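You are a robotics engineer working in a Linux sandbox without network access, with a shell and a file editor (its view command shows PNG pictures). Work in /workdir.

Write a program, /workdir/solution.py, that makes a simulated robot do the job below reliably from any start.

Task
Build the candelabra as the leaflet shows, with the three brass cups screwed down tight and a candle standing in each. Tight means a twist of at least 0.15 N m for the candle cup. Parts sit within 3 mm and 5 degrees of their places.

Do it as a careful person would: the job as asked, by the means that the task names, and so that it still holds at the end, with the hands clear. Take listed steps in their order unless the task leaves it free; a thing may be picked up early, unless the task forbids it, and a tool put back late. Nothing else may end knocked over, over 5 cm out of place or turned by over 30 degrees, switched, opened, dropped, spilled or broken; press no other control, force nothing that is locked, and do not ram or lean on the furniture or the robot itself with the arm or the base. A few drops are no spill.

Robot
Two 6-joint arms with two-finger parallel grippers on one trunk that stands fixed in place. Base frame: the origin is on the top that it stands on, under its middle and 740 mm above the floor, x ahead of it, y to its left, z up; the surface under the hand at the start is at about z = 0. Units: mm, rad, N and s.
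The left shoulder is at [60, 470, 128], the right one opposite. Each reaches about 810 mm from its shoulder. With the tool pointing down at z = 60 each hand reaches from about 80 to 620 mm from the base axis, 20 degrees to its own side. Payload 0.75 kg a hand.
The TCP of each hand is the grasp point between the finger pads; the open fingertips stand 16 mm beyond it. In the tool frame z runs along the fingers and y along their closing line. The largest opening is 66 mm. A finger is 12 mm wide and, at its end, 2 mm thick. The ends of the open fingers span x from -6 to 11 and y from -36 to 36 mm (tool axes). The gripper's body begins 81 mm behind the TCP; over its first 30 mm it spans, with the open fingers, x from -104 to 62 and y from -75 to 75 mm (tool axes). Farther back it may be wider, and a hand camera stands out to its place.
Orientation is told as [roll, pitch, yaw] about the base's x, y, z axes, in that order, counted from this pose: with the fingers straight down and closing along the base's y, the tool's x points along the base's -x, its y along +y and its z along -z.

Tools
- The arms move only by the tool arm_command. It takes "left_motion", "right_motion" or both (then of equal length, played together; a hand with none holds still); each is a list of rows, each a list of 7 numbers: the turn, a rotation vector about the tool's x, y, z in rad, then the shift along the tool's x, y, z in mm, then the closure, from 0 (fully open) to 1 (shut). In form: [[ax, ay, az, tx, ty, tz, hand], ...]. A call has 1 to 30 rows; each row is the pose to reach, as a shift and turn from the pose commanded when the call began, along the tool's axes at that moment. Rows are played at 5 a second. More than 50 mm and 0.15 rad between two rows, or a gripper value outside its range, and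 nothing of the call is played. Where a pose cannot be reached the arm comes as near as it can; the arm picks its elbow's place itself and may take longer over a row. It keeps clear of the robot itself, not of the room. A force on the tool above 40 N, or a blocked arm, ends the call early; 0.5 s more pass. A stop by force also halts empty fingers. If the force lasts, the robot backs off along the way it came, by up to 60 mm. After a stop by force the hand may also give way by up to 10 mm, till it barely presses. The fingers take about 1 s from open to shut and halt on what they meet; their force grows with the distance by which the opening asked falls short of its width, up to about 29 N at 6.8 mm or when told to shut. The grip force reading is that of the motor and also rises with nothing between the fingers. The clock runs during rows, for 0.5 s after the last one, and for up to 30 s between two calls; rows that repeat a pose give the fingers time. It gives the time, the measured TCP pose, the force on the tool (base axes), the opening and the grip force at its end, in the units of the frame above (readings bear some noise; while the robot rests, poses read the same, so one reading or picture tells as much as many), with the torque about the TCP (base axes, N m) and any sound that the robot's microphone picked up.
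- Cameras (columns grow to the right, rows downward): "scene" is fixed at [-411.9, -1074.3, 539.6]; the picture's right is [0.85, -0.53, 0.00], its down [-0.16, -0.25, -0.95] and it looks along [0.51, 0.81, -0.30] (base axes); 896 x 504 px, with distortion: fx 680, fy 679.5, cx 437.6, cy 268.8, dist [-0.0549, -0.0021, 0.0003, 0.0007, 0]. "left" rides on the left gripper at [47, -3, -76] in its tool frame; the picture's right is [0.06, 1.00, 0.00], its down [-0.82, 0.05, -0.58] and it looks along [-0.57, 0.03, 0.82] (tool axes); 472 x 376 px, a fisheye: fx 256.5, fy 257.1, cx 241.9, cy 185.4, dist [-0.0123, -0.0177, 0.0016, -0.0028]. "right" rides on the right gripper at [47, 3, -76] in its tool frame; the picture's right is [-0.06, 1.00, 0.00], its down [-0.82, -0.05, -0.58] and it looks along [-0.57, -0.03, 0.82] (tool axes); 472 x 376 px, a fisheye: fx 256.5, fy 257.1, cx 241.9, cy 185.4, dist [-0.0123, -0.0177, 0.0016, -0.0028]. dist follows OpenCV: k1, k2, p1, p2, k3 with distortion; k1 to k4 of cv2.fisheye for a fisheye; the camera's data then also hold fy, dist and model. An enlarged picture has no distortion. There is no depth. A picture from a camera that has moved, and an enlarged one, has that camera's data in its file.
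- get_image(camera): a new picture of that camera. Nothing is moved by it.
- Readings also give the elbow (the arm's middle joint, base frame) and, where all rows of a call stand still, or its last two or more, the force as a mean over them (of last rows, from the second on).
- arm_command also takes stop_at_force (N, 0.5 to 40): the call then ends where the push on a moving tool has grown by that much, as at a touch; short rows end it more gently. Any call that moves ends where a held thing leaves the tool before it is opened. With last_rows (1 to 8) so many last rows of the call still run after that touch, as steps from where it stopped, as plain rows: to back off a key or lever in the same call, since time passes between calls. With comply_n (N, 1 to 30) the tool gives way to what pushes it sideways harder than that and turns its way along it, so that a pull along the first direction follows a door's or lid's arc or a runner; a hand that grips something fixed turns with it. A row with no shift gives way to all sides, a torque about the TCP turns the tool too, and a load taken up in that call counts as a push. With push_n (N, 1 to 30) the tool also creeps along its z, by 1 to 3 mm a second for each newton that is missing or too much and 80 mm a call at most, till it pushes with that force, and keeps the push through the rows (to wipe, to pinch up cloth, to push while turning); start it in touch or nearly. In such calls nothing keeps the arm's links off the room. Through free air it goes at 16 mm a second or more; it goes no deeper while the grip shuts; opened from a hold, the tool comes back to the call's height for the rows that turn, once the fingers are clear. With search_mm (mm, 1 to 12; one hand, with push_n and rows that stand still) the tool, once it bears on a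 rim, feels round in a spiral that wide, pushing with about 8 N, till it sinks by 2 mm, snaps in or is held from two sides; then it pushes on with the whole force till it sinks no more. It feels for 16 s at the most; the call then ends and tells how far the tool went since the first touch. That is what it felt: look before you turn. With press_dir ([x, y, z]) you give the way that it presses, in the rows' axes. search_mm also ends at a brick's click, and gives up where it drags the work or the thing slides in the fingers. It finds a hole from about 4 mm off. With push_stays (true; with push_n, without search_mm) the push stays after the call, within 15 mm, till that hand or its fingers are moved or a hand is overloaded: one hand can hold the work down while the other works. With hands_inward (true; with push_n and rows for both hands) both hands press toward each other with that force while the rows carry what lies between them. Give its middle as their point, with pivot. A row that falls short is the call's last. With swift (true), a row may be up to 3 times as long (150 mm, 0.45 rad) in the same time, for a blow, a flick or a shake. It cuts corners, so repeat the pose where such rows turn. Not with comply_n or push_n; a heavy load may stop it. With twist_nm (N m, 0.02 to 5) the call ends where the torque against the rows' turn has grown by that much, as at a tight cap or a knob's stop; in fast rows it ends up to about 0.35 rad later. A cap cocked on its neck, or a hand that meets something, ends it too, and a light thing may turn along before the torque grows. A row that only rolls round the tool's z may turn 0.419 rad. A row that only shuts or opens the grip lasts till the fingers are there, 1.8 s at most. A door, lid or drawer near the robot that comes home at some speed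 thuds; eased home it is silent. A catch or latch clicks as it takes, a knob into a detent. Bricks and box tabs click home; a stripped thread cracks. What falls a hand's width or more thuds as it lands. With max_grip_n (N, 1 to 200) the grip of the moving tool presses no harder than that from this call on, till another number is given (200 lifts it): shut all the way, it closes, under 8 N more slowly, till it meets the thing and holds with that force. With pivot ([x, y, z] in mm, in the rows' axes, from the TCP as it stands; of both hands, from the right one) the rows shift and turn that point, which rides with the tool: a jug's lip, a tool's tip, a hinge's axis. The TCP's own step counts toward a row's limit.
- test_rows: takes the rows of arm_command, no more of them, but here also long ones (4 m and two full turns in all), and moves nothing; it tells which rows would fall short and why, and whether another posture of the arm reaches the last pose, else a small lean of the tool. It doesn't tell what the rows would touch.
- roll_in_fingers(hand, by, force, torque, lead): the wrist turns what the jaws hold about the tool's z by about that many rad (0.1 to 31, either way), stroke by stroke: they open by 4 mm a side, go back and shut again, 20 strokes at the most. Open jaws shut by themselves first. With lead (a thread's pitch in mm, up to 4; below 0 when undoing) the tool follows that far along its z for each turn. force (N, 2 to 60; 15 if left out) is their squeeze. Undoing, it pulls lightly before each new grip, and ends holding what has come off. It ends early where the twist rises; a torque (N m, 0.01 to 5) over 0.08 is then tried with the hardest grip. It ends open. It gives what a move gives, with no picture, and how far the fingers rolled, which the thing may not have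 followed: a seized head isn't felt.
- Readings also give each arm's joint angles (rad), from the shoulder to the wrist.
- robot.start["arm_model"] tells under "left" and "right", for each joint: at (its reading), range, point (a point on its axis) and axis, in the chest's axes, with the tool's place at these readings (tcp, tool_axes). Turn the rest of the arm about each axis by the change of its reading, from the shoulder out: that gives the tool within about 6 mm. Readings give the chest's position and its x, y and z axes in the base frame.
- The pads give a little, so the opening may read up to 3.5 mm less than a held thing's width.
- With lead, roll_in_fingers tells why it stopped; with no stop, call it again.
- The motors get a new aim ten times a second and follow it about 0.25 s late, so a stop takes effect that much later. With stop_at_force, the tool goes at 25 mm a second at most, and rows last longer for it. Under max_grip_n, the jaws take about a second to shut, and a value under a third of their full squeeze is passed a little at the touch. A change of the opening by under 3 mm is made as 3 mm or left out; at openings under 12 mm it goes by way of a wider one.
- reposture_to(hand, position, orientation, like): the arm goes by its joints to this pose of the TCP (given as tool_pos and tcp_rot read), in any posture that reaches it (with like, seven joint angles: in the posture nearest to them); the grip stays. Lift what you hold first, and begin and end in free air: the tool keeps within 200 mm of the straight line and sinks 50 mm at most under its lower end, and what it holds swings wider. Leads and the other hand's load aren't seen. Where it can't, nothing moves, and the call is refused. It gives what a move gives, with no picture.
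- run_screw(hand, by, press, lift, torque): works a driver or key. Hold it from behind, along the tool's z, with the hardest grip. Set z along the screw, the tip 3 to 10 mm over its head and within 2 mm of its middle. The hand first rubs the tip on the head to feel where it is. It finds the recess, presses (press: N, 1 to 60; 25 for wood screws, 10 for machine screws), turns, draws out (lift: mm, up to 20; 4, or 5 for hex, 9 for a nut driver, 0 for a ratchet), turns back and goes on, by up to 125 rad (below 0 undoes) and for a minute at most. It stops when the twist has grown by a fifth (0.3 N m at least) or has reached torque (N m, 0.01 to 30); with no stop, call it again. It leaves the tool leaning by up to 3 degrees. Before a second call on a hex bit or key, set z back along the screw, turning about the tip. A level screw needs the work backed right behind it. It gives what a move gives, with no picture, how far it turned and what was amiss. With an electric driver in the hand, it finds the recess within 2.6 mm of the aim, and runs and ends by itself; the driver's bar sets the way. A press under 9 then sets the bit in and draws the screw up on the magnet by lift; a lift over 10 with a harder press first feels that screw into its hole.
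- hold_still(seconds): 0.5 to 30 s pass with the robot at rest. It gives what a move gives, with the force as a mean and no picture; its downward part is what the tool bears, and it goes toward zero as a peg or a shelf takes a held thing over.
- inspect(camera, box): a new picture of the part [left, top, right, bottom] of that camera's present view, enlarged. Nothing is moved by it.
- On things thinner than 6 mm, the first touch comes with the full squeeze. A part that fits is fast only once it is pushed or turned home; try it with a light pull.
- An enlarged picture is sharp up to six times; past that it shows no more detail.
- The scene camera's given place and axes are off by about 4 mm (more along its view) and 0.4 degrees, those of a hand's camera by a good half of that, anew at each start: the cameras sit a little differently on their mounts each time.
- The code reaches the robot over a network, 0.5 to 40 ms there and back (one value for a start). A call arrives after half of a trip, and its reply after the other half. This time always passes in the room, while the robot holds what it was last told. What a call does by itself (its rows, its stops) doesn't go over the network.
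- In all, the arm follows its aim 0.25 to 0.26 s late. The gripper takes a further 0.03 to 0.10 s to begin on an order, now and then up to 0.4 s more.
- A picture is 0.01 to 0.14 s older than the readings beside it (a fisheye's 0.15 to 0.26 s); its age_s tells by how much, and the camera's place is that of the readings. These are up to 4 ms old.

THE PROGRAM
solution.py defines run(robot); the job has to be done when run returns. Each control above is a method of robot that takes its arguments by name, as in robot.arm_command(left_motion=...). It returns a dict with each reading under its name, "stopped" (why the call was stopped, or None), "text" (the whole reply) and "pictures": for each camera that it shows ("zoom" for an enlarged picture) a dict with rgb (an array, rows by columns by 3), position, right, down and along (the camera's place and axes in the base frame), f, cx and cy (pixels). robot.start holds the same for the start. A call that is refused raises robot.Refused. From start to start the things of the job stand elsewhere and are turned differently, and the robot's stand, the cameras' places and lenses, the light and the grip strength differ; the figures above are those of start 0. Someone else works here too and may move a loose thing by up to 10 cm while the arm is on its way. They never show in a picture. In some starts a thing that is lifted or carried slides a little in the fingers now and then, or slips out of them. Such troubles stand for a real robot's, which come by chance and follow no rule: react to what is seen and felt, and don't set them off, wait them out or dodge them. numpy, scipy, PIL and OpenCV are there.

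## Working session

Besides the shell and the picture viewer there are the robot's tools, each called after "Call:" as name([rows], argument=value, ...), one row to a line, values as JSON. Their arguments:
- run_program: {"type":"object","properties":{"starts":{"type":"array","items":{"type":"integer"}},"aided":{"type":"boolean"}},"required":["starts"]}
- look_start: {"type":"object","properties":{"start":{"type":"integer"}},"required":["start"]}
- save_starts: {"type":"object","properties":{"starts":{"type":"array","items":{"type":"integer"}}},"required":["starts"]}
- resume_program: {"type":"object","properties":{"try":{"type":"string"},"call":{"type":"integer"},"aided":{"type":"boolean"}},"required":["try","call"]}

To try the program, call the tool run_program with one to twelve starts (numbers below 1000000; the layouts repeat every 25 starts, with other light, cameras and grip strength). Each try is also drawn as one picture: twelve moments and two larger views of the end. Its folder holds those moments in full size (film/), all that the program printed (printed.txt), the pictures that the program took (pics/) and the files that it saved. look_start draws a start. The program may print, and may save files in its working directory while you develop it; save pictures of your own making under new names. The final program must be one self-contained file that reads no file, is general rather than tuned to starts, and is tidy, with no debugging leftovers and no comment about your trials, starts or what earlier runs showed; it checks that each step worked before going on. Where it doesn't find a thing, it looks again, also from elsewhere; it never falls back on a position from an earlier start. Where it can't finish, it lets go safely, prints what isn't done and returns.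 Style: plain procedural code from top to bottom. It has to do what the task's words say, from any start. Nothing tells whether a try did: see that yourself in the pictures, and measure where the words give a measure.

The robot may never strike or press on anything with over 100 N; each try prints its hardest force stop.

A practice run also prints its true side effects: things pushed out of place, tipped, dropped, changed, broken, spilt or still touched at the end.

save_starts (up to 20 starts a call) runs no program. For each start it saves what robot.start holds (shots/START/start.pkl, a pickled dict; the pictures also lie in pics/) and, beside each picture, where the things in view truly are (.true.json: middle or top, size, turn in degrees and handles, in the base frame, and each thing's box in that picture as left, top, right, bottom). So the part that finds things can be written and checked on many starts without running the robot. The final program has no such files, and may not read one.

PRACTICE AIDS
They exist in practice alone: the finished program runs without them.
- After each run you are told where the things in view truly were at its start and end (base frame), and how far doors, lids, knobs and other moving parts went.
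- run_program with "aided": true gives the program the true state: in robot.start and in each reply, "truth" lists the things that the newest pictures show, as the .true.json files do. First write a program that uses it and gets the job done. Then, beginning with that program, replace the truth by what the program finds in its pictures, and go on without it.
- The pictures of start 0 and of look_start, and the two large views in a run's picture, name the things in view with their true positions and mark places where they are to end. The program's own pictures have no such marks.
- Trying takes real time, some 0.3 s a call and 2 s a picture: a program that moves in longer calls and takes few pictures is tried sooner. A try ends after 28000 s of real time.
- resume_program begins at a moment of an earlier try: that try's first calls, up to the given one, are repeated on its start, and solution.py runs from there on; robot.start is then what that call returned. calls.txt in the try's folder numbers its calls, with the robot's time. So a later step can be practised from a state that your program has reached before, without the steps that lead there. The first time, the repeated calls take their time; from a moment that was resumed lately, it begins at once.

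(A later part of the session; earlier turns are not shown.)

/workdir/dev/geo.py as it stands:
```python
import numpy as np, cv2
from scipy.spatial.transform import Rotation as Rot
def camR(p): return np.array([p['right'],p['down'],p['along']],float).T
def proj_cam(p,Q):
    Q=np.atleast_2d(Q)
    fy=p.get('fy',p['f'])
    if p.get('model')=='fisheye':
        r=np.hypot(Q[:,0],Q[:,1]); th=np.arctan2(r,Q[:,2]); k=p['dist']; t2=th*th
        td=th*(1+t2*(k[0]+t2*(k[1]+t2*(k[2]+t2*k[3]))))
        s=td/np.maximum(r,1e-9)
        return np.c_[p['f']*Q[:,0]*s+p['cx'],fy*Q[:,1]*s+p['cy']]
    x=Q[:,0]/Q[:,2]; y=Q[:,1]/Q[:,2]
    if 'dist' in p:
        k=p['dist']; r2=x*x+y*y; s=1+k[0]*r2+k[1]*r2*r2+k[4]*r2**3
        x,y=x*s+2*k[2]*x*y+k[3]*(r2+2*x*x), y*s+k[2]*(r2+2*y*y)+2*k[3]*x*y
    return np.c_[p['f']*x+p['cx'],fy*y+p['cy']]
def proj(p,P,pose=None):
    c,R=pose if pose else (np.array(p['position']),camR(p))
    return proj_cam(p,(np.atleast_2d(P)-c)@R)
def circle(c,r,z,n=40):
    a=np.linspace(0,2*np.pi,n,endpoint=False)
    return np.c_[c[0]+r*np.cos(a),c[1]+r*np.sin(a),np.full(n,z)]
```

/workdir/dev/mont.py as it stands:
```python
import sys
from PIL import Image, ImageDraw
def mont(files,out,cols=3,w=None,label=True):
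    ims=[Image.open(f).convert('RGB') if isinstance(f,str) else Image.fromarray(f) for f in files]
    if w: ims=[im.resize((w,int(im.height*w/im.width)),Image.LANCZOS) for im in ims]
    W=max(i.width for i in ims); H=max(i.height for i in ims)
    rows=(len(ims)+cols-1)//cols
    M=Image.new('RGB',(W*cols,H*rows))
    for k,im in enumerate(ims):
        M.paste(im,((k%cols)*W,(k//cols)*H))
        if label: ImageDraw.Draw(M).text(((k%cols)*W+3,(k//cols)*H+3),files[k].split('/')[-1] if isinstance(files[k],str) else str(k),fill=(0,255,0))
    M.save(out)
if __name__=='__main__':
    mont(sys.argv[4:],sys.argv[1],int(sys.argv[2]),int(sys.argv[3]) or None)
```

```bash
cd /workdir; cat > dev/lib0.py <<'E'
import numpy as np, pickle, time
from geo import *
np.set_printoptions(precision=2,suppress=True,linewidth=200)
R0=np.diag([-1.,1,-1])
SIGN={'left':np.array([-1,1,1,-1,1,-1.]),'right':np.ones(6)}
SH={'left':np.array([60,470,128.]),'right':np.array([60,-470,128.])}
def rz(a): c,s=np.cos(a),np.sin(a); return np.array([[c,-s,0],[s,c,0],[0,0,1]])
def ry(a): c,s=np.cos(a),np.sin(a); return np.array([[c,0,s],[0,1,0],[-s,0,c]])
def rot_of(rpy): return Rot.from_euler('xyz',rpy).as_matrix()@R0
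def rv(R): return Rot.from_matrix(R).as_rotvec()
def rm(w): return Rot.from_rotvec(w).as_matrix()
def fk(h,q):
    A=rz(q[0])@ry(q[1]); B=A@ry(q[2]); C=B@rz(q[3])@ry(q[4])
    return SH[h]+A@[59.55,0,300]+B[:,2]*300+C[:,2]*199.72, C@rz(q[5])
def wrap(a): return (a+np.pi)%(2*np.pi)-np.pi
def ik(h,p,R,near):
    w=p-199.72*R[:,2]-SH[h]
    q0=np.arctan2(w[1],w[0]); r=np.hypot(w[0],w[1]); L1=np.hypot(59.55,300); a=np.arctan2(59.55,300)
    c=(r*r+w[2]**2-L1*L1-300**2)/(2*L1*300)
    if c>1: return None
    e=np.arccos(c); q1=np.arctan2(r,w[2])-np.arctan2(300*np.sin(e),L1+300*c)-a; q2=e+a
    M=(rz(q0)@ry(q1+q2)).T@R
    best=None
    for s in(1,-1):
        q4=s*np.arccos(np.clip(M[2,2],-1,1)); q3=np.arctan2(s*M[1,2],s*M[0,2]); q5=np.arctan2(s*M[2,1],-s*M[2,0])
        q=np.array([q0,q1,q2,q3,q4,q5])
        if best is None or np.abs(q-near).sum()<np.abs(best-near).sum(): best=q
    return best
def aim(head,pitch=0,roll=0):
    "tool pointing down, leaned by pitch toward heading"
    return rz(head)@ry(-pitch)@R0@rz(roll)
S={}
def init(robot):
    S.update(robot=robot,r=robot.start,log=[],pics=[],cmd={},grip={'left':0.,'right':0.},mount={})
    for h in SH:
        p,R=pose(h); S['cmd'][h]=(p,R0.copy())
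        pic=robot.start['pictures'][h]
        S['mount'][h]=(R.T@(pic['position']-p),R.T@camR(pic)); S[h+'cam']=pic
    S['truth']=robot.start.get('truth')
def pose(h,r=None):
    r=r or S['r']; return np.array(r[h+'_tool_pos']), rot_of(r[h+'_tcp_rot'])
def joints(h,r=None):
    r=r or S['r']; q=np.array(r[h+'_joint angles'])[[0,1,3,4,5,6]]*SIGN[h]
    return q
def qfine(h,r=None):
    q=joints(h,r); q2=ik(h,*pose(h,r),q)
    return q if q2 is None else q2
def note(r,**k):
    if 't' in r: S['r']=r
    S['log'].append(dict(read={a:b for a,b in r.items() if a!='pictures'},cmd=dict(S['cmd']),**k))
    if r.get('stopped') or not r['text'].startswith('t:'): print('  !!',r.get('stopped'),'|',r['text'].split('\nt:')[0][:400])
def play(h,poses,grip=None,**kw):
    if grip is not None: S['grip'][h]=grip
    for i in range(0,len(poses),30):
        p0,Rc=S['cmd'][h]
        rows=[[*map(float,rv(Rc.T@R)),*map(float,Rc.T@(p-p0)),S['grip'][h]] for p,R in poses[i:i+30]]
        r=S['robot'].arm_command(**{h+'_motion':rows},**kw)
        S['cmd'][h]=poses[i:i+30][-1]; note(r,h=h)
    return r
def line(h,p,R,step=40,turn=0.13):
    p0,Rc=S['cmd'][h]; p=np.array(p,float); w=rv(Rc.T@R)
    n=int(max(1,np.ceil(np.linalg.norm(p-p0)/step),np.ceil(np.linalg.norm(w)/turn)))
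    return [(p0+(p-p0)*k/n,Rc@rm(w*k/n)) for k in range(1,n+1)]
def go(h,p,R=None,grip=None,step=40,hold=0,**kw):
    if R is None: R=S['cmd'][h][1]
    l=line(h,p,R,step); return play(h,l+[l[-1]]*hold,grip,**kw)
def qcmd(h): return ik(h,*S['cmd'][h],joints(h))
def campose(h):
    p,R=pose(h); t,M=S['mount'][h]; return p+R@t,R@M
def zoom(h,box,tag=None):
    r=S['robot'].inspect(camera=h,box=[float(b) for b in box]); z=r['pictures']['zoom']
    S['pics'].append(dict(h=h,pic=z,n=len(S['log']),read={a:b for a,b in S['r'].items() if a!='pictures'},truth=r.get('truth'),tag=tag,cmd=dict(S['cmd'])))
    return z
def look(h,P,rad,tag=None):
    c,R=campose(h) if h!='scene' else (S['robot'].start['pictures']['scene']['position'],camR(S['robot'].start['pictures']['scene']))
    cam=S['robot'].start['pictures'][h]
    d=np.array([[1,0,0],[-1,0,0],[0,1,0],[0,-1,0],[0,0,1],[0,0,-1]])*rad
    u=proj(cam,(np.atleast_2d(P)[:,None]+d).reshape(-1,3),(c,R)); H,W=cam['rgb'].shape[:2]
    lo=np.clip(u.min(0),0,[W-10,H-10]); hi=np.clip(u.max(0),lo+10,[W,H])
    return zoom(h,[*lo,*hi],tag)
def save():
    pickle.dump(dict(log=S['log'],pics=S['pics'],mount=S['mount'],start={a:b for a,b in S['robot'].start.items()}),open('log.pkl','wb'))
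def things(name,tr=None): return sorted([t for t in (tr or S['truth']) if t['name']==name],key=lambda t:t['centre'][1])
E
cat > dev/exp3.py <<'E'
import sys; sys.path.insert(0,'/workdir/dev')
from lib0 import *
def run(robot):
    init(robot); h='left'
    try:
        cups=things('candle cup'); c=np.array(cups[1]['centre'])
        mid=c+[-42,0,0]; pts=[mid+[a,b,0] for a in(-45,45) for b in(-85,85)]
        go(h,[mid[0]-20,mid[1],240],R0)
        # joint by joint
        for j in range(6):
            q=qcmd(h); st=[0.002,0.002,0.002,0.006,0.006,0.006][j]
            for s in [2]*4+[-1]*14+[1]*6:
                q[j]+=s*st; play(h,[fk(h,q)])
                S['log'][-1]['j']=j
                if j in(0,3,5) : look(h,[c[0]-84,c[1],20],35,tag=('hyst',j))
        rng=np.random.default_rng(1)
        for k in range(22):
            head=rng.uniform(-1.4,0.5); tilt=rng.uniform(-0.5,0.2); R=aim(head,tilt)@rm([rng.uniform(-.25,.25),0,0])
            d=rng.uniform(150,260)
            view=R@S['mount'][h][1]@np.array([rng.uniform(-.1,.1),-0.45,0.9])
            p=mid-view*(d+60)-R@S['mount'][h][0]
            if p[2]<110 or p[0]>330 or np.linalg.norm((p-199*R[:,2])[:2]-SH[h][:2])<150: continue
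            go(h,p,R,hold=1); look(h,pts,30,tag='cal')
    finally: save()
E
cp dev/exp3.py solution.py; python3 - <<'E'
import sys; sys.path.insert(0,'/workdir/dev')
from lib0 import *
for s in range(8):
    st=pickle.load(open(f'/workdir/shots/{s}/start.pkl','rb'))
    for h in SH:
        p,R=pose(h,st); pic=st['pictures'][h]; print(s,h,R.T@(pic['position']-p),np.degrees(rv(R.T@camR(pic))),pic['cx'],pic['cy'],pic['dist'], qfine(h,st)-joints(h,st))
E
```

```text
0 left [ 46.59  -2.13 -75.36] [-28.01 -26.49  83.67] 241.9 185.4 [-0.01 -0.02  0.   -0.  ] [-0.  0. -0.  0.  0. -0.]
0 right [ 47.25   2.72 -75.88] [-26.86 -28.5   90.27] 241.9 185.4 [-0.01 -0.02  0.   -0.  ] [ 0.  0. -0. -0.  0.  0.]
1 left [ 46.95  -2.07 -75.17] [-28.06 -26.43  83.74] 241.9 185.4 [-0.01 -0.02  0.   -0.  ] [-0.  0. -0. -0.  0. -0.]
1 right [ 47.54   2.59 -75.83] [-26.93 -28.44  90.3 ] 241.9 185.4 [-0.01 -0.02  0.   -0.  ] [ 0.  0. -0. -0.  0.  0.]
2 left [ 46.66  -3.03 -75.12] [-28.08 -26.46  83.71] 241.9 185.4 [-0.01 -0.02  0.   -0.  ] [ 0.  0. -0.  0. -0. -0.]
2 right [ 46.97   3.33 -75.92] [-26.8  -28.61  90.23] 241.9 185.4 [-0.01 -0.02  0.   -0.  ] [ 0.   -0.    0.01 -0.   -0.    0.  ]
3 left [ 46.77  -1.88 -75.11] [-28.07 -26.47  83.69] 241.9 185.4 [-0.01 -0.02  0.   -0.  ] [-0.  0.  0.  0.  0. -0.]
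3 right [ 47.15   2.67 -76.07] [-26.87 -28.6   90.3 ] 241.9 185.4 [-0.01 -0.02  0.   -0.  ] [-0. -0.  0.  0. -0.  0.]
4 left [ 47.77  -3.14 -75.11] [-28.14 -26.31  83.7 ] 241.9 185.4 [-0.01 -0.02  0.   -0.  ] [-0.  0. -0.  0. -0. -0.]
4 right [ 46.84   2.83 -75.58] [-26.9  -28.37  90.28] 241.9 185.4 [-0.01 -0.02  0.   -0.  ] [ 0. -0.  0. -0.  0.  0.]
5 left [ 45.94  -2.71 -75.07] [-28.05 -26.42  83.59] 241.9 185.4 [-0.01 -0.02  0.   -0.  ] [-0.  0.  0.  0. -0. -0.]
5 right [ 47.73   2.78 -75.63] [-26.89 -28.46  90.19] 241.9 185.4 [-0.01 -0.02  0.   -0.  ] [ 0. -0. -0. -0.  0.  0.]
6 left [ 47.36  -2.08 -75.  ] [-28.13 -26.42  83.48] 241.9 185.4 [-0.01 -0.02  0.   -0.  ] [ 0.  0. -0. -0.  0.  0.]
6 right [ 47.35   2.28 -75.76] [-26.86 -28.52  90.04] 241.9 185.4 [-0.01 -0.02  0.   -0.  ] [-0. -0.  0.  0. -0.  0.]
7 left [ 47.76  -2.44 -75.01] [-27.98 -26.4   83.7 ] 241.9 185.4 [-0.01 -0.02  0.   -0.  ] [-0.  0. -0.  0.  0. -0.]
7 right [ 46.65   2.52 -75.78] [-26.83 -28.44  90.25] 241.9 185.4 [-0.01 -0.02  0.   -0.  ] [-0. -0.  0. -0.  0.  0.]
```

Call:
run_program(starts=[3,12,15], aided=true)

```text
start 3: the program ran to its end; ended at 125 s after 239 calls; force stops 0; side effects: none; picture: runs/007_start3/film.png
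truly, at the start (base frame, mm): candelabra foot middle [268.0, 102.0, 83.0], turned -89.0 degrees; china stem middle [245.0, -250.0, 50.0], turned 180.0 degrees; brass collar middle [264.0, -322.0, 19.0], turned 175.0 degrees; brass arm middle [320.0, -310.0, 42.0], turned -90.0 degrees; drip pan middle [248.0, 435.0, 19.0], turned 180.0 degrees; dinner candle middle [415.0, -285.0, 78.0], turned 180.0 degrees; drip pan middle [248.0, 350.0, 19.0], turned 180.0 degrees; dinner candle middle [415.0, -345.0, 78.0], turned 180.0 degrees; drip pan middle [248.0, 265.0, 19.0], turned 180.0 degrees; dinner candle middle [415.0, -405.0, 78.0], turned 180.0 degrees; candle cup middle [332.0, 435.0, 30.0], turned 180.0 degrees; candle cup middle [332.0, 350.0, 30.0], turned 180.0 degrees; candle cup middle [332.0, 265.0, 30.0], turned 180.0 degrees; leaflet middle [588.0, 347.0, 133.0], turned -75.0 degrees
truly, at the end (base frame, mm): candelabra foot middle [268.0, 102.0, 83.0], turned -89.0 degrees; china stem middle [245.0, -250.0, 50.0], turned 180.0 degrees; brass collar middle [264.0, -322.0, 19.0], turned 175.0 degrees; brass arm middle [320.0, -310.0, 42.0], turned -90.0 degrees; drip pan middle [248.0, 435.0, 19.0], turned 180.0 degrees; dinner candle middle [415.0, -285.0, 78.0], turned 180.0 degrees; drip pan middle [248.0, 350.0, 19.0], turned 180.0 degrees; dinner candle middle [415.0, -345.0, 78.0], turned 180.0 degrees; drip pan middle [248.0, 265.0, 19.0], turned 180.0 degrees; dinner candle middle [415.0, -405.0, 78.0], turned 180.0 degrees; candle cup middle [332.0, 435.0, 30.0], turned 180.0 degrees; candle cup middle [332.0, 350.0, 30.0], turned 180.0 degrees; candle cup middle [332.0, 265.0, 30.0], turned 180.0 degrees; leaflet middle [588.0, 347.0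, 133.0], turned -75.0 degrees; jar medallion middle [210.0, 650.0, 16.0], turned -90.0 degrees

start 12: the program ran to its end; ended at 132 s after 239 calls; force stops 0; side effects: none; picture: runs/007_start12/film.png
truly, at the start (base frame, mm): candelabra foot middle [319.0, 92.0, 83.0], turned -108.0 degrees; china stem middle [245.0, -250.0, 50.0], turned 180.0 degrees; brass collar middle [249.0, -310.0, 19.0], turned 162.0 degrees; brass arm middle [320.0, -310.0, 42.0], turned -90.0 degrees; drip pan middle [248.0, 435.0, 19.0], turned 180.0 degrees; dinner candle middle [415.0, -285.0, 78.0], turned 180.0 degrees; drip pan middle [248.0, 350.0, 19.0], turned 180.0 degrees; dinner candle middle [415.0, -345.0, 78.0], turned 180.0 degrees; drip pan middle [248.0, 265.0, 19.0], turned 180.0 degrees; dinner candle middle [415.0, -405.0, 78.0], turned 180.0 degrees; candle cup middle [332.0, 435.0, 30.0], turned 180.0 degrees; candle cup middle [332.0, 350.0, 30.0], turned 180.0 degrees; candle cup middle [332.0, 265.0, 30.0], turned 180.0 degrees; leaflet middle [616.0, 345.0, 133.0], turned -71.0 degrees
truly, at the end (base frame, mm): candelabra foot middle [231.0, 80.0, 83.0], turned -107.0 degrees; china stem middle [245.0, -250.0, 50.0], turned 180.0 degrees; brass collar middle [249.0, -310.0, 19.0], turned 162.0 degrees; brass arm middle [320.0, -310.0, 42.0], turned -90.0 degrees; drip pan middle [248.0, 435.0, 19.0], turned 180.0 degrees; dinner candle middle [415.0, -285.0, 78.0], turned 180.0 degrees; drip pan middle [248.0, 350.0, 19.0], turned 180.0 degrees; dinner candle middle [415.0, -345.0, 78.0], turned 180.0 degrees; drip pan middle [248.0, 265.0, 19.0], turned 180.0 degrees; dinner candle middle [415.0, -405.0, 78.0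], turned 180.0 degrees; candle cup middle [332.0, 435.0, 30.0], turned 180.0 degrees; candle cup middle [332.0, 350.0, 30.0], turned 180.0 degrees; candle cup middle [332.0, 265.0, 30.0], turned 180.0 degrees; leaflet middle [616.0, 345.0, 133.0], turned -71.0 degrees; jar medallion middle [210.0, 650.0, 16.0], turned -90.0 degrees; brass bridge middle [120.0, 650.0, 24.0], turned -90.0 degrees

start 15: the program ran to its end; ended at 122 s after 239 calls; force stops 0; side effects: none; picture: runs/007_start15/film.png
truly, at the start (base frame, mm): candelabra foot middle [306.0, 102.0, 83.0], turned -94.0 degrees; china stem middle [245.0, -250.0, 50.0], turned 180.0 degrees; brass collar middle [267.0, -390.0, 19.0], turned -177.0 degrees; brass arm middle [320.0, -310.0, 42.0], turned -90.0 degrees; drip pan middle [248.0, 435.0, 19.0], turned -180.0 degrees; dinner candle middle [415.0, -285.0, 78.0], turned -180.0 degrees; drip pan middle [248.0, 350.0, 19.0], turned -180.0 degrees; dinner candle middle [415.0, -345.0, 78.0], turned -180.0 degrees; drip pan middle [248.0, 265.0, 19.0], turned -180.0 degrees; dinner candle middle [415.0, -405.0, 78.0], turned -180.0 degrees; candle cup middle [332.0, 435.0, 30.0], turned 180.0 degrees; candle cup middle [332.0, 350.0, 30.0], turned 180.0 degrees; candle cup middle [332.0, 265.0, 30.0], turned 180.0 degrees; leaflet middle [615.0, 222.0, 133.0], turned -74.0 degrees
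truly, at the end (base frame, mm): candelabra foot middle [306.0, 102.0, 83.0], turned -94.0 degrees; china stem middle [245.0, -250.0, 50.0], turned 180.0 degrees; brass collar middle [267.0, -390.0, 19.0], turned -177.0 degrees; brass arm middle [320.0, -310.0, 42.0], turned -90.0 degrees; drip pan middle [248.0, 435.0, 19.0], turned -180.0 degrees; dinner candle middle [415.0, -285.0, 78.0], turned -180.0 degrees; drip pan middle [248.0, 350.0, 19.0], turned -180.0 degrees; dinner candle middle [415.0, -345.0, 78.0], turned -180.0 degrees; drip pan middle [248.0, 265.0, 19.0], turned -180.0 degrees; dinner candle middle [415.0, -405.0, 78.0], turned -180.0 degrees; candle cup middle [332.0, 435.0, 30.0], turned 180.0 degrees; candle cup middle [332.0, 350.0, 30.0], turned 180.0 degrees; candle cup middle [332.0, 265.0, 30.0], turned 180.0 degrees; leaflet middle [615.0, 222.0, 133.0], turned -74.0 degrees; jar medallion middle [210.0, 650.0, 16.0], turned -90.0 degrees
```

```bash
cd /workdir; cat > dev/plot.py <<'E'
import numpy as np, cv2
def plots(panels,out,cols=3,W=600,H=330):
    "panels: list of (title,[(x,y),...])"
    ims=[]; C=[(200,0,0),(0,140,0),(0,0,220),(200,120,0),(150,0,150),(0,150,150),(0,0,0)]
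    for title,ser in panels:
        im=np.full((H,W,3),255,np.uint8)
        X=np.concatenate([s[0] for s in ser]); Y=np.concatenate([s[1] for s in ser])
        x0,x1,y0,y1=X.min(),X.max()+1e-9,Y.min(),Y.max()+1e-9
        f=lambda x,y:(int(50+(x-x0)/(x1-x0)*(W-60)),int(H-25-(y-y0)/(y1-y0)*(H-50)))
        for t in np.linspace(0,1,5):
            y=y0+t*(y1-y0); cv2.line(im,f(x0,y),f(x1,y),(225,225,225)); cv2.putText(im,f'{y:.3g}',(0,f(x0,y)[1]),0,.38,(0,0,0))
            x=x0+t*(x1-x0); cv2.line(im,f(x,y0),f(x,y1),(225,225,225)); cv2.putText(im,f'{x:.3g}',(f(x,y0)[0]-20,H-8),0,.38,(0,0,0))
        for k,s in enumerate(ser):
            P=[f(a,b) for a,b in zip(s[0],s[1])]
            if len(s)==2:
                for a,b in zip(P,P[1:]): cv2.line(im,a,b,C[k%7],1,cv2.LINE_AA)
            for a in P: cv2.circle(im,a,2,C[k%7],-1)
        cv2.putText(im,title,(60,14),0,.5,(0,0,0)); ims.append(im)
    while len(ims)%cols: ims.append(np.full((H,W,3),255,np.uint8))
    cv2.imwrite(out,np.vstack([np.hstack(ims[i:i+cols]) for i in range(0,len(ims),cols)])[:,:,::-1])
E
cat > /tmp/o.py <<'E'
import sys; sys.path.insert(0,'/workdir/dev')
from lib0 import *; from plot import plots
h='left'
pan=[[] for j in range(6)]
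for s in (3,12,15):
    L=pickle.load(open(f'runs/007_start{s}/log.pkl','rb'))
    for j in range(6):
        E=[(n,e) for n,e in enumerate(L['log']) if e.get('j')==j]
        qc=np.array([ik(h,*e['cmd'][h],joints(h,e['read'])) for n,e in E]); q=np.array([qfine(h,e['read']) for n,e in E])
        pan[j].append((1e3*(qc[:,j]-qc[0,j]),1e3*(q[:,j]-qc[0,j])))
        if s==3:
            print(j,'other joints err',1e3*(q-qc)[[0,10,-1]])
            if j==0:
                for n,e in E[:12]:
                    p=[x for x in L['pics'] if x['n']==n+1][0]['pic']; pp,R=pose(h,e['read']); print(e['read']['left_joint angles'],R.T@(p['position']-pp),np.degrees(rv(R.T@camR(p))))
plots([(f'joint {j}',pan[j]) for j in range(6)],'dev/a.png')
E
python3 /tmp/o.py
```

```text
0 other joints err [[ -5.32  13.52 -11.27   0.18  11.64   3.73]
 [  5.06   9.43 -10.94  -1.06  13.55   5.04]
 [ -0.4    8.32 -11.37   1.67  14.33   4.71]]
[0.52, -0.372, 0.0, 1.906, 0.0, 1.621, 0.515] [ 46.59  -2.2  -75.06] [-28.06 -26.42  83.68]
[0.511, -0.372, 0.0, 1.908, 0.002, 1.621, 0.513] [ 46.77  -2.39 -75.27] [-28.1  -26.41  83.65]
[0.504, -0.374, 0.0, 1.908, 0.003, 1.621, 0.508] [ 46.91  -2.19 -74.95] [-28.16 -26.42  83.7 ]
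[0.504, -0.375, 0.0, 1.908, 0.0, 1.621, 0.515] [ 46.88  -2.26 -75.05] [-28.07 -26.39  83.67]
[0.504, -0.375, 0.0, 1.908, 0.0, 1.621, 0.515] [ 46.98  -2.16 -74.95] [-28.08 -26.39  83.67]
[0.504, -0.375, 0.0, 1.908, 0.0, 1.621, 0.517] [ 46.89  -2.37 -74.95] [-28.08 -26.39  83.66]
[0.504, -0.375, 0.0, 1.908, 0.0, 1.621, 0.517] [ 46.99  -2.27 -74.95] [-28.08 -26.38  83.66]
[0.504, -0.377, 0.0, 1.908, 0.003, 1.623, 0.513] [ 47.02  -2.06 -74.85] [-28.11 -26.44  83.75]
[0.504, -0.377, 0.0, 1.909, 0.003, 1.623, 0.513] [ 46.92  -2.06 -74.85] [-28.11 -26.44  83.75]
[0.51, -0.377, 0.0, 1.909, 0.002, 1.623, 0.513] [ 46.93  -1.84 -74.8 ] [-28.1  -26.45  83.7 ]
[0.511, -0.377, 0.0, 1.909, 0.0, 1.623, 0.513] [ 46.83  -2.03 -75.  ] [-28.12 -26.48  83.72]
[0.513, -0.377, 0.0, 1.909, 0.0, 1.623, 0.513] [ 46.83  -2.12 -75.1 ] [-28.14 -26.46  83.65]
1 other joints err [[  6.67   2.98  -9.96  -2.24  13.17  11.58]
 [  5.57  11.34 -10.4    0.07  15.42  10.65]
 [  5.36  -2.63 -10.22  -1.75  11.88  10.27]]
2 other joints err [[  4.67  -1.63 -14.03  -0.98  13.4    9.62]
 [  7.65  -0.43  -2.56  -3.36  17.41  14.53]
 [  2.28   1.81 -14.47  -2.44  17.02   9.15]]
3 other joints err [[  2.16   2.26 -15.16  -6.9   18.09   2.44]
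 [  4.91   1.95 -11.21   2.62  16.39   7.36]
 [  5.04   1.44  -9.15  -0.79  15.28  10.01]]
4 other joints err [[  4.53   2.77 -10.14   0.05  13.72   9.6 ]
 [  6.93   2.08  -9.28  -2.48  15.86   8.84]
 [  6.34   1.18  -7.29  -0.98   7.86  10.3 ]]
5 other joints err [[ 6.52  1.46 -7.51 -0.67 11.39  1.5 ]
 [ 8.18 -0.01 -6.97 -4.75 15.78 18.95]
 [ 5.77  0.33 -7.24  1.27 16.83  2.86]]
```

View /workdir/dev/a.png

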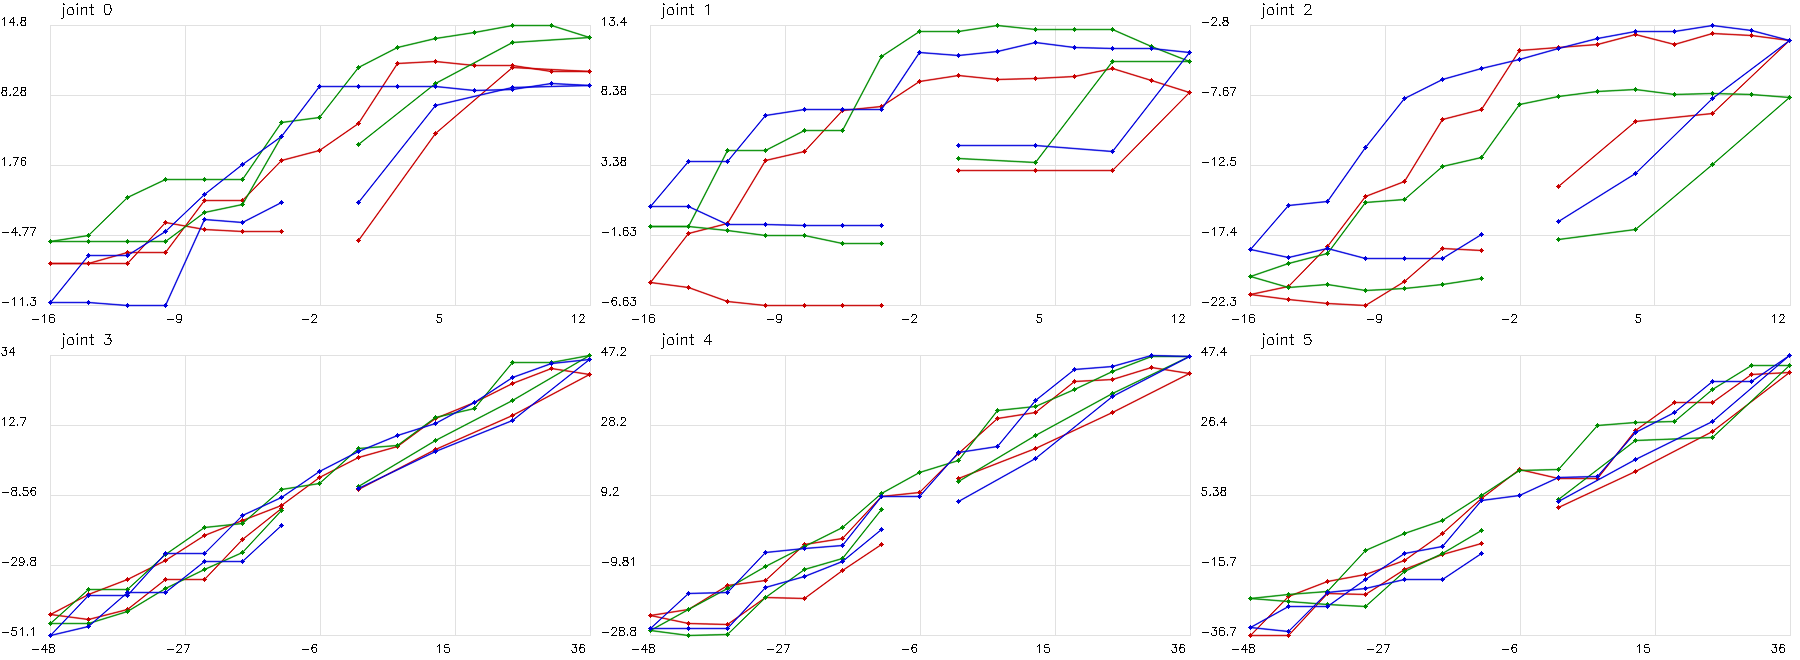

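```bash
cd /workdir
cat > dev/exp4.py <<'E'
import sys; sys.path.insert(0,'/workdir/dev')
from lib0 import *
def run(robot):
    init(robot)
    try:
        h='right'
        go(h,[230,-250,250],R0); go(h,[170,-250,200],aim(0,0.9))
        for z in(90,45):
            go(h,[170,-250,z],aim(0,0.9)); look(h,[245,-250,50],55,'stem'); look(h,[245,-250,78],22,'stem'); look(h,[245,-250,20],25,'stem')
        go(h,[170,-250,120]); go(h,[200,-300,120],aim(-0.3,0.9)); go(h,[200,-300,45]); look(h,[264,-322,19],22,'collar')
        look(h,[320,-310,50],30,'hub'); look(h,[320,-400,50],30,'stud'); look(h,[320,-355,40],60,'branch')
        go(h,[200,-300,140]);go(h,[260,-345,140],aim(0,0.9)); look(h,[415,-345,80],85,'candle'); look(h,[415,-345,130],30,'candle')
        go(h,[260,-400,140],aim(0,0.9)); go(h,[265,-400,62],aim(0,0.9)); look(h,[320,-400,58],22,'stud')
        go(h,[260,-400,250],aim(0,0.9)); go(h,[260,-200,250],aim(1.0,0.5));go(h,[230,0,180],aim(1.2,0.9)); look(h,[268,102,160],16,'tip')
        go(h,[220,-20,50],aim(1.2,0.9)); look(h,[268,102,20],70,'foot')
        go(h,[220,-20,200],aim(1.2,0.9)); go(h,[260,-200,250],aim(1.0,0.5))
        h='left'
        go(h,[230,280,250],R0); go(h,[190,280,200],aim(0,0.9)); go(h,[190,280,40]); look(h,[248,265,19],36,'pan'); look(h,[332,265,30],26,'cup')
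        go(h,[190,280,100]); go(h,[270,307,100],aim(-0.6,0.9)); go(h,[275,305,55],aim(-0.6,0.9)); look(h,[332,265,30],26,'cup')
    finally: save()
E
cp dev/exp4.py solution.py
```

```text
(no output)
```

Call:
run_program(starts=[3], aided=true)

```text
start 3: the program ran to its end; ended at 31 s after 41 calls; force stops 0; side effects: none; picture: runs/008_start3/film.png
truly, at the start (base frame, mm): candelabra foot middle [268.0, 102.0, 83.0], turned -89.0 degrees; china stem middle [245.0, -250.0, 50.0], turned 180.0 degrees; brass collar middle [264.0, -322.0, 19.0], turned 175.0 degrees; brass arm middle [320.0, -310.0, 42.0], turned -90.0 degrees; drip pan middle [248.0, 435.0, 19.0], turned 180.0 degrees; dinner candle middle [415.0, -285.0, 78.0], turned 180.0 degrees; drip pan middle [248.0, 350.0, 19.0], turned 180.0 degrees; dinner candle middle [415.0, -345.0, 78.0], turned 180.0 degrees; drip pan middle [248.0, 265.0, 19.0], turned 180.0 degrees; dinner candle middle [415.0, -405.0, 78.0], turned 180.0 degrees; candle cup middle [332.0, 435.0, 30.0], turned 180.0 degrees; candle cup middle [332.0, 350.0, 30.0], turned 180.0 degrees; candle cup middle [332.0, 265.0, 30.0], turned 180.0 degrees; leaflet middle [588.0, 347.0, 133.0], turned -75.0 degrees
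truly, at the end (base frame, mm): candelabra foot middle [268.0, 102.0, 83.0], turned -89.0 degrees; china stem middle [245.0, -250.0, 50.0], turned 180.0 degrees; brass collar middle [264.0, -322.0, 19.0], turned 175.0 degrees; brass arm middle [320.0, -310.0, 42.0], turned -90.0 degrees; drip pan middle [248.0, 435.0, 19.0], turned 180.0 degrees; dinner candle middle [415.0, -285.0, 78.0], turned 180.0 degrees; drip pan middle [248.0, 350.0, 19.0], turned 180.0 degrees; dinner candle middle [415.0, -345.0, 78.0], turned 180.0 degrees; drip pan middle [248.0, 265.0, 19.0], turned 180.0 degrees; dinner candle middle [415.0, -405.0, 78.0], turned 180.0 degrees; candle cup middle [332.0, 435.0, 30.0], turned 180.0 degrees; candle cup middle [332.0, 350.0, 30.0], turned 180.0 degrees; candle cup middle [332.0, 265.0, 30.0], turned 180.0 degrees; leaflet middle [588.0, 347.0, 133.0], turned -75.0 degrees; jar medallion middle [210.0, 650.0, 16.0], turned -90.0 degrees; brass bridge middle [120.0, 650.0, 24.0], turned -90.0 degrees
```

```bash
cd /workdir; cat > /tmp/o.py <<'E'
import sys; sys.path.insert(0,'/workdir/dev')
from lib0 import *; from mont import mont
L=pickle.load(open('runs/008_start3/log.pkl','rb'))
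ims=[np.ascontiguousarray(p['pic']['rgb'][::-1,::-1]) for p in L['pics']]
print(len(ims)); mont([ims[i] for i in (1,3,4,5,6,7,8,9,10,11,12,13,14,15,16,17)],'dev/a.png',4)
E
python3 /tmp/o.py
```

```text
18
```

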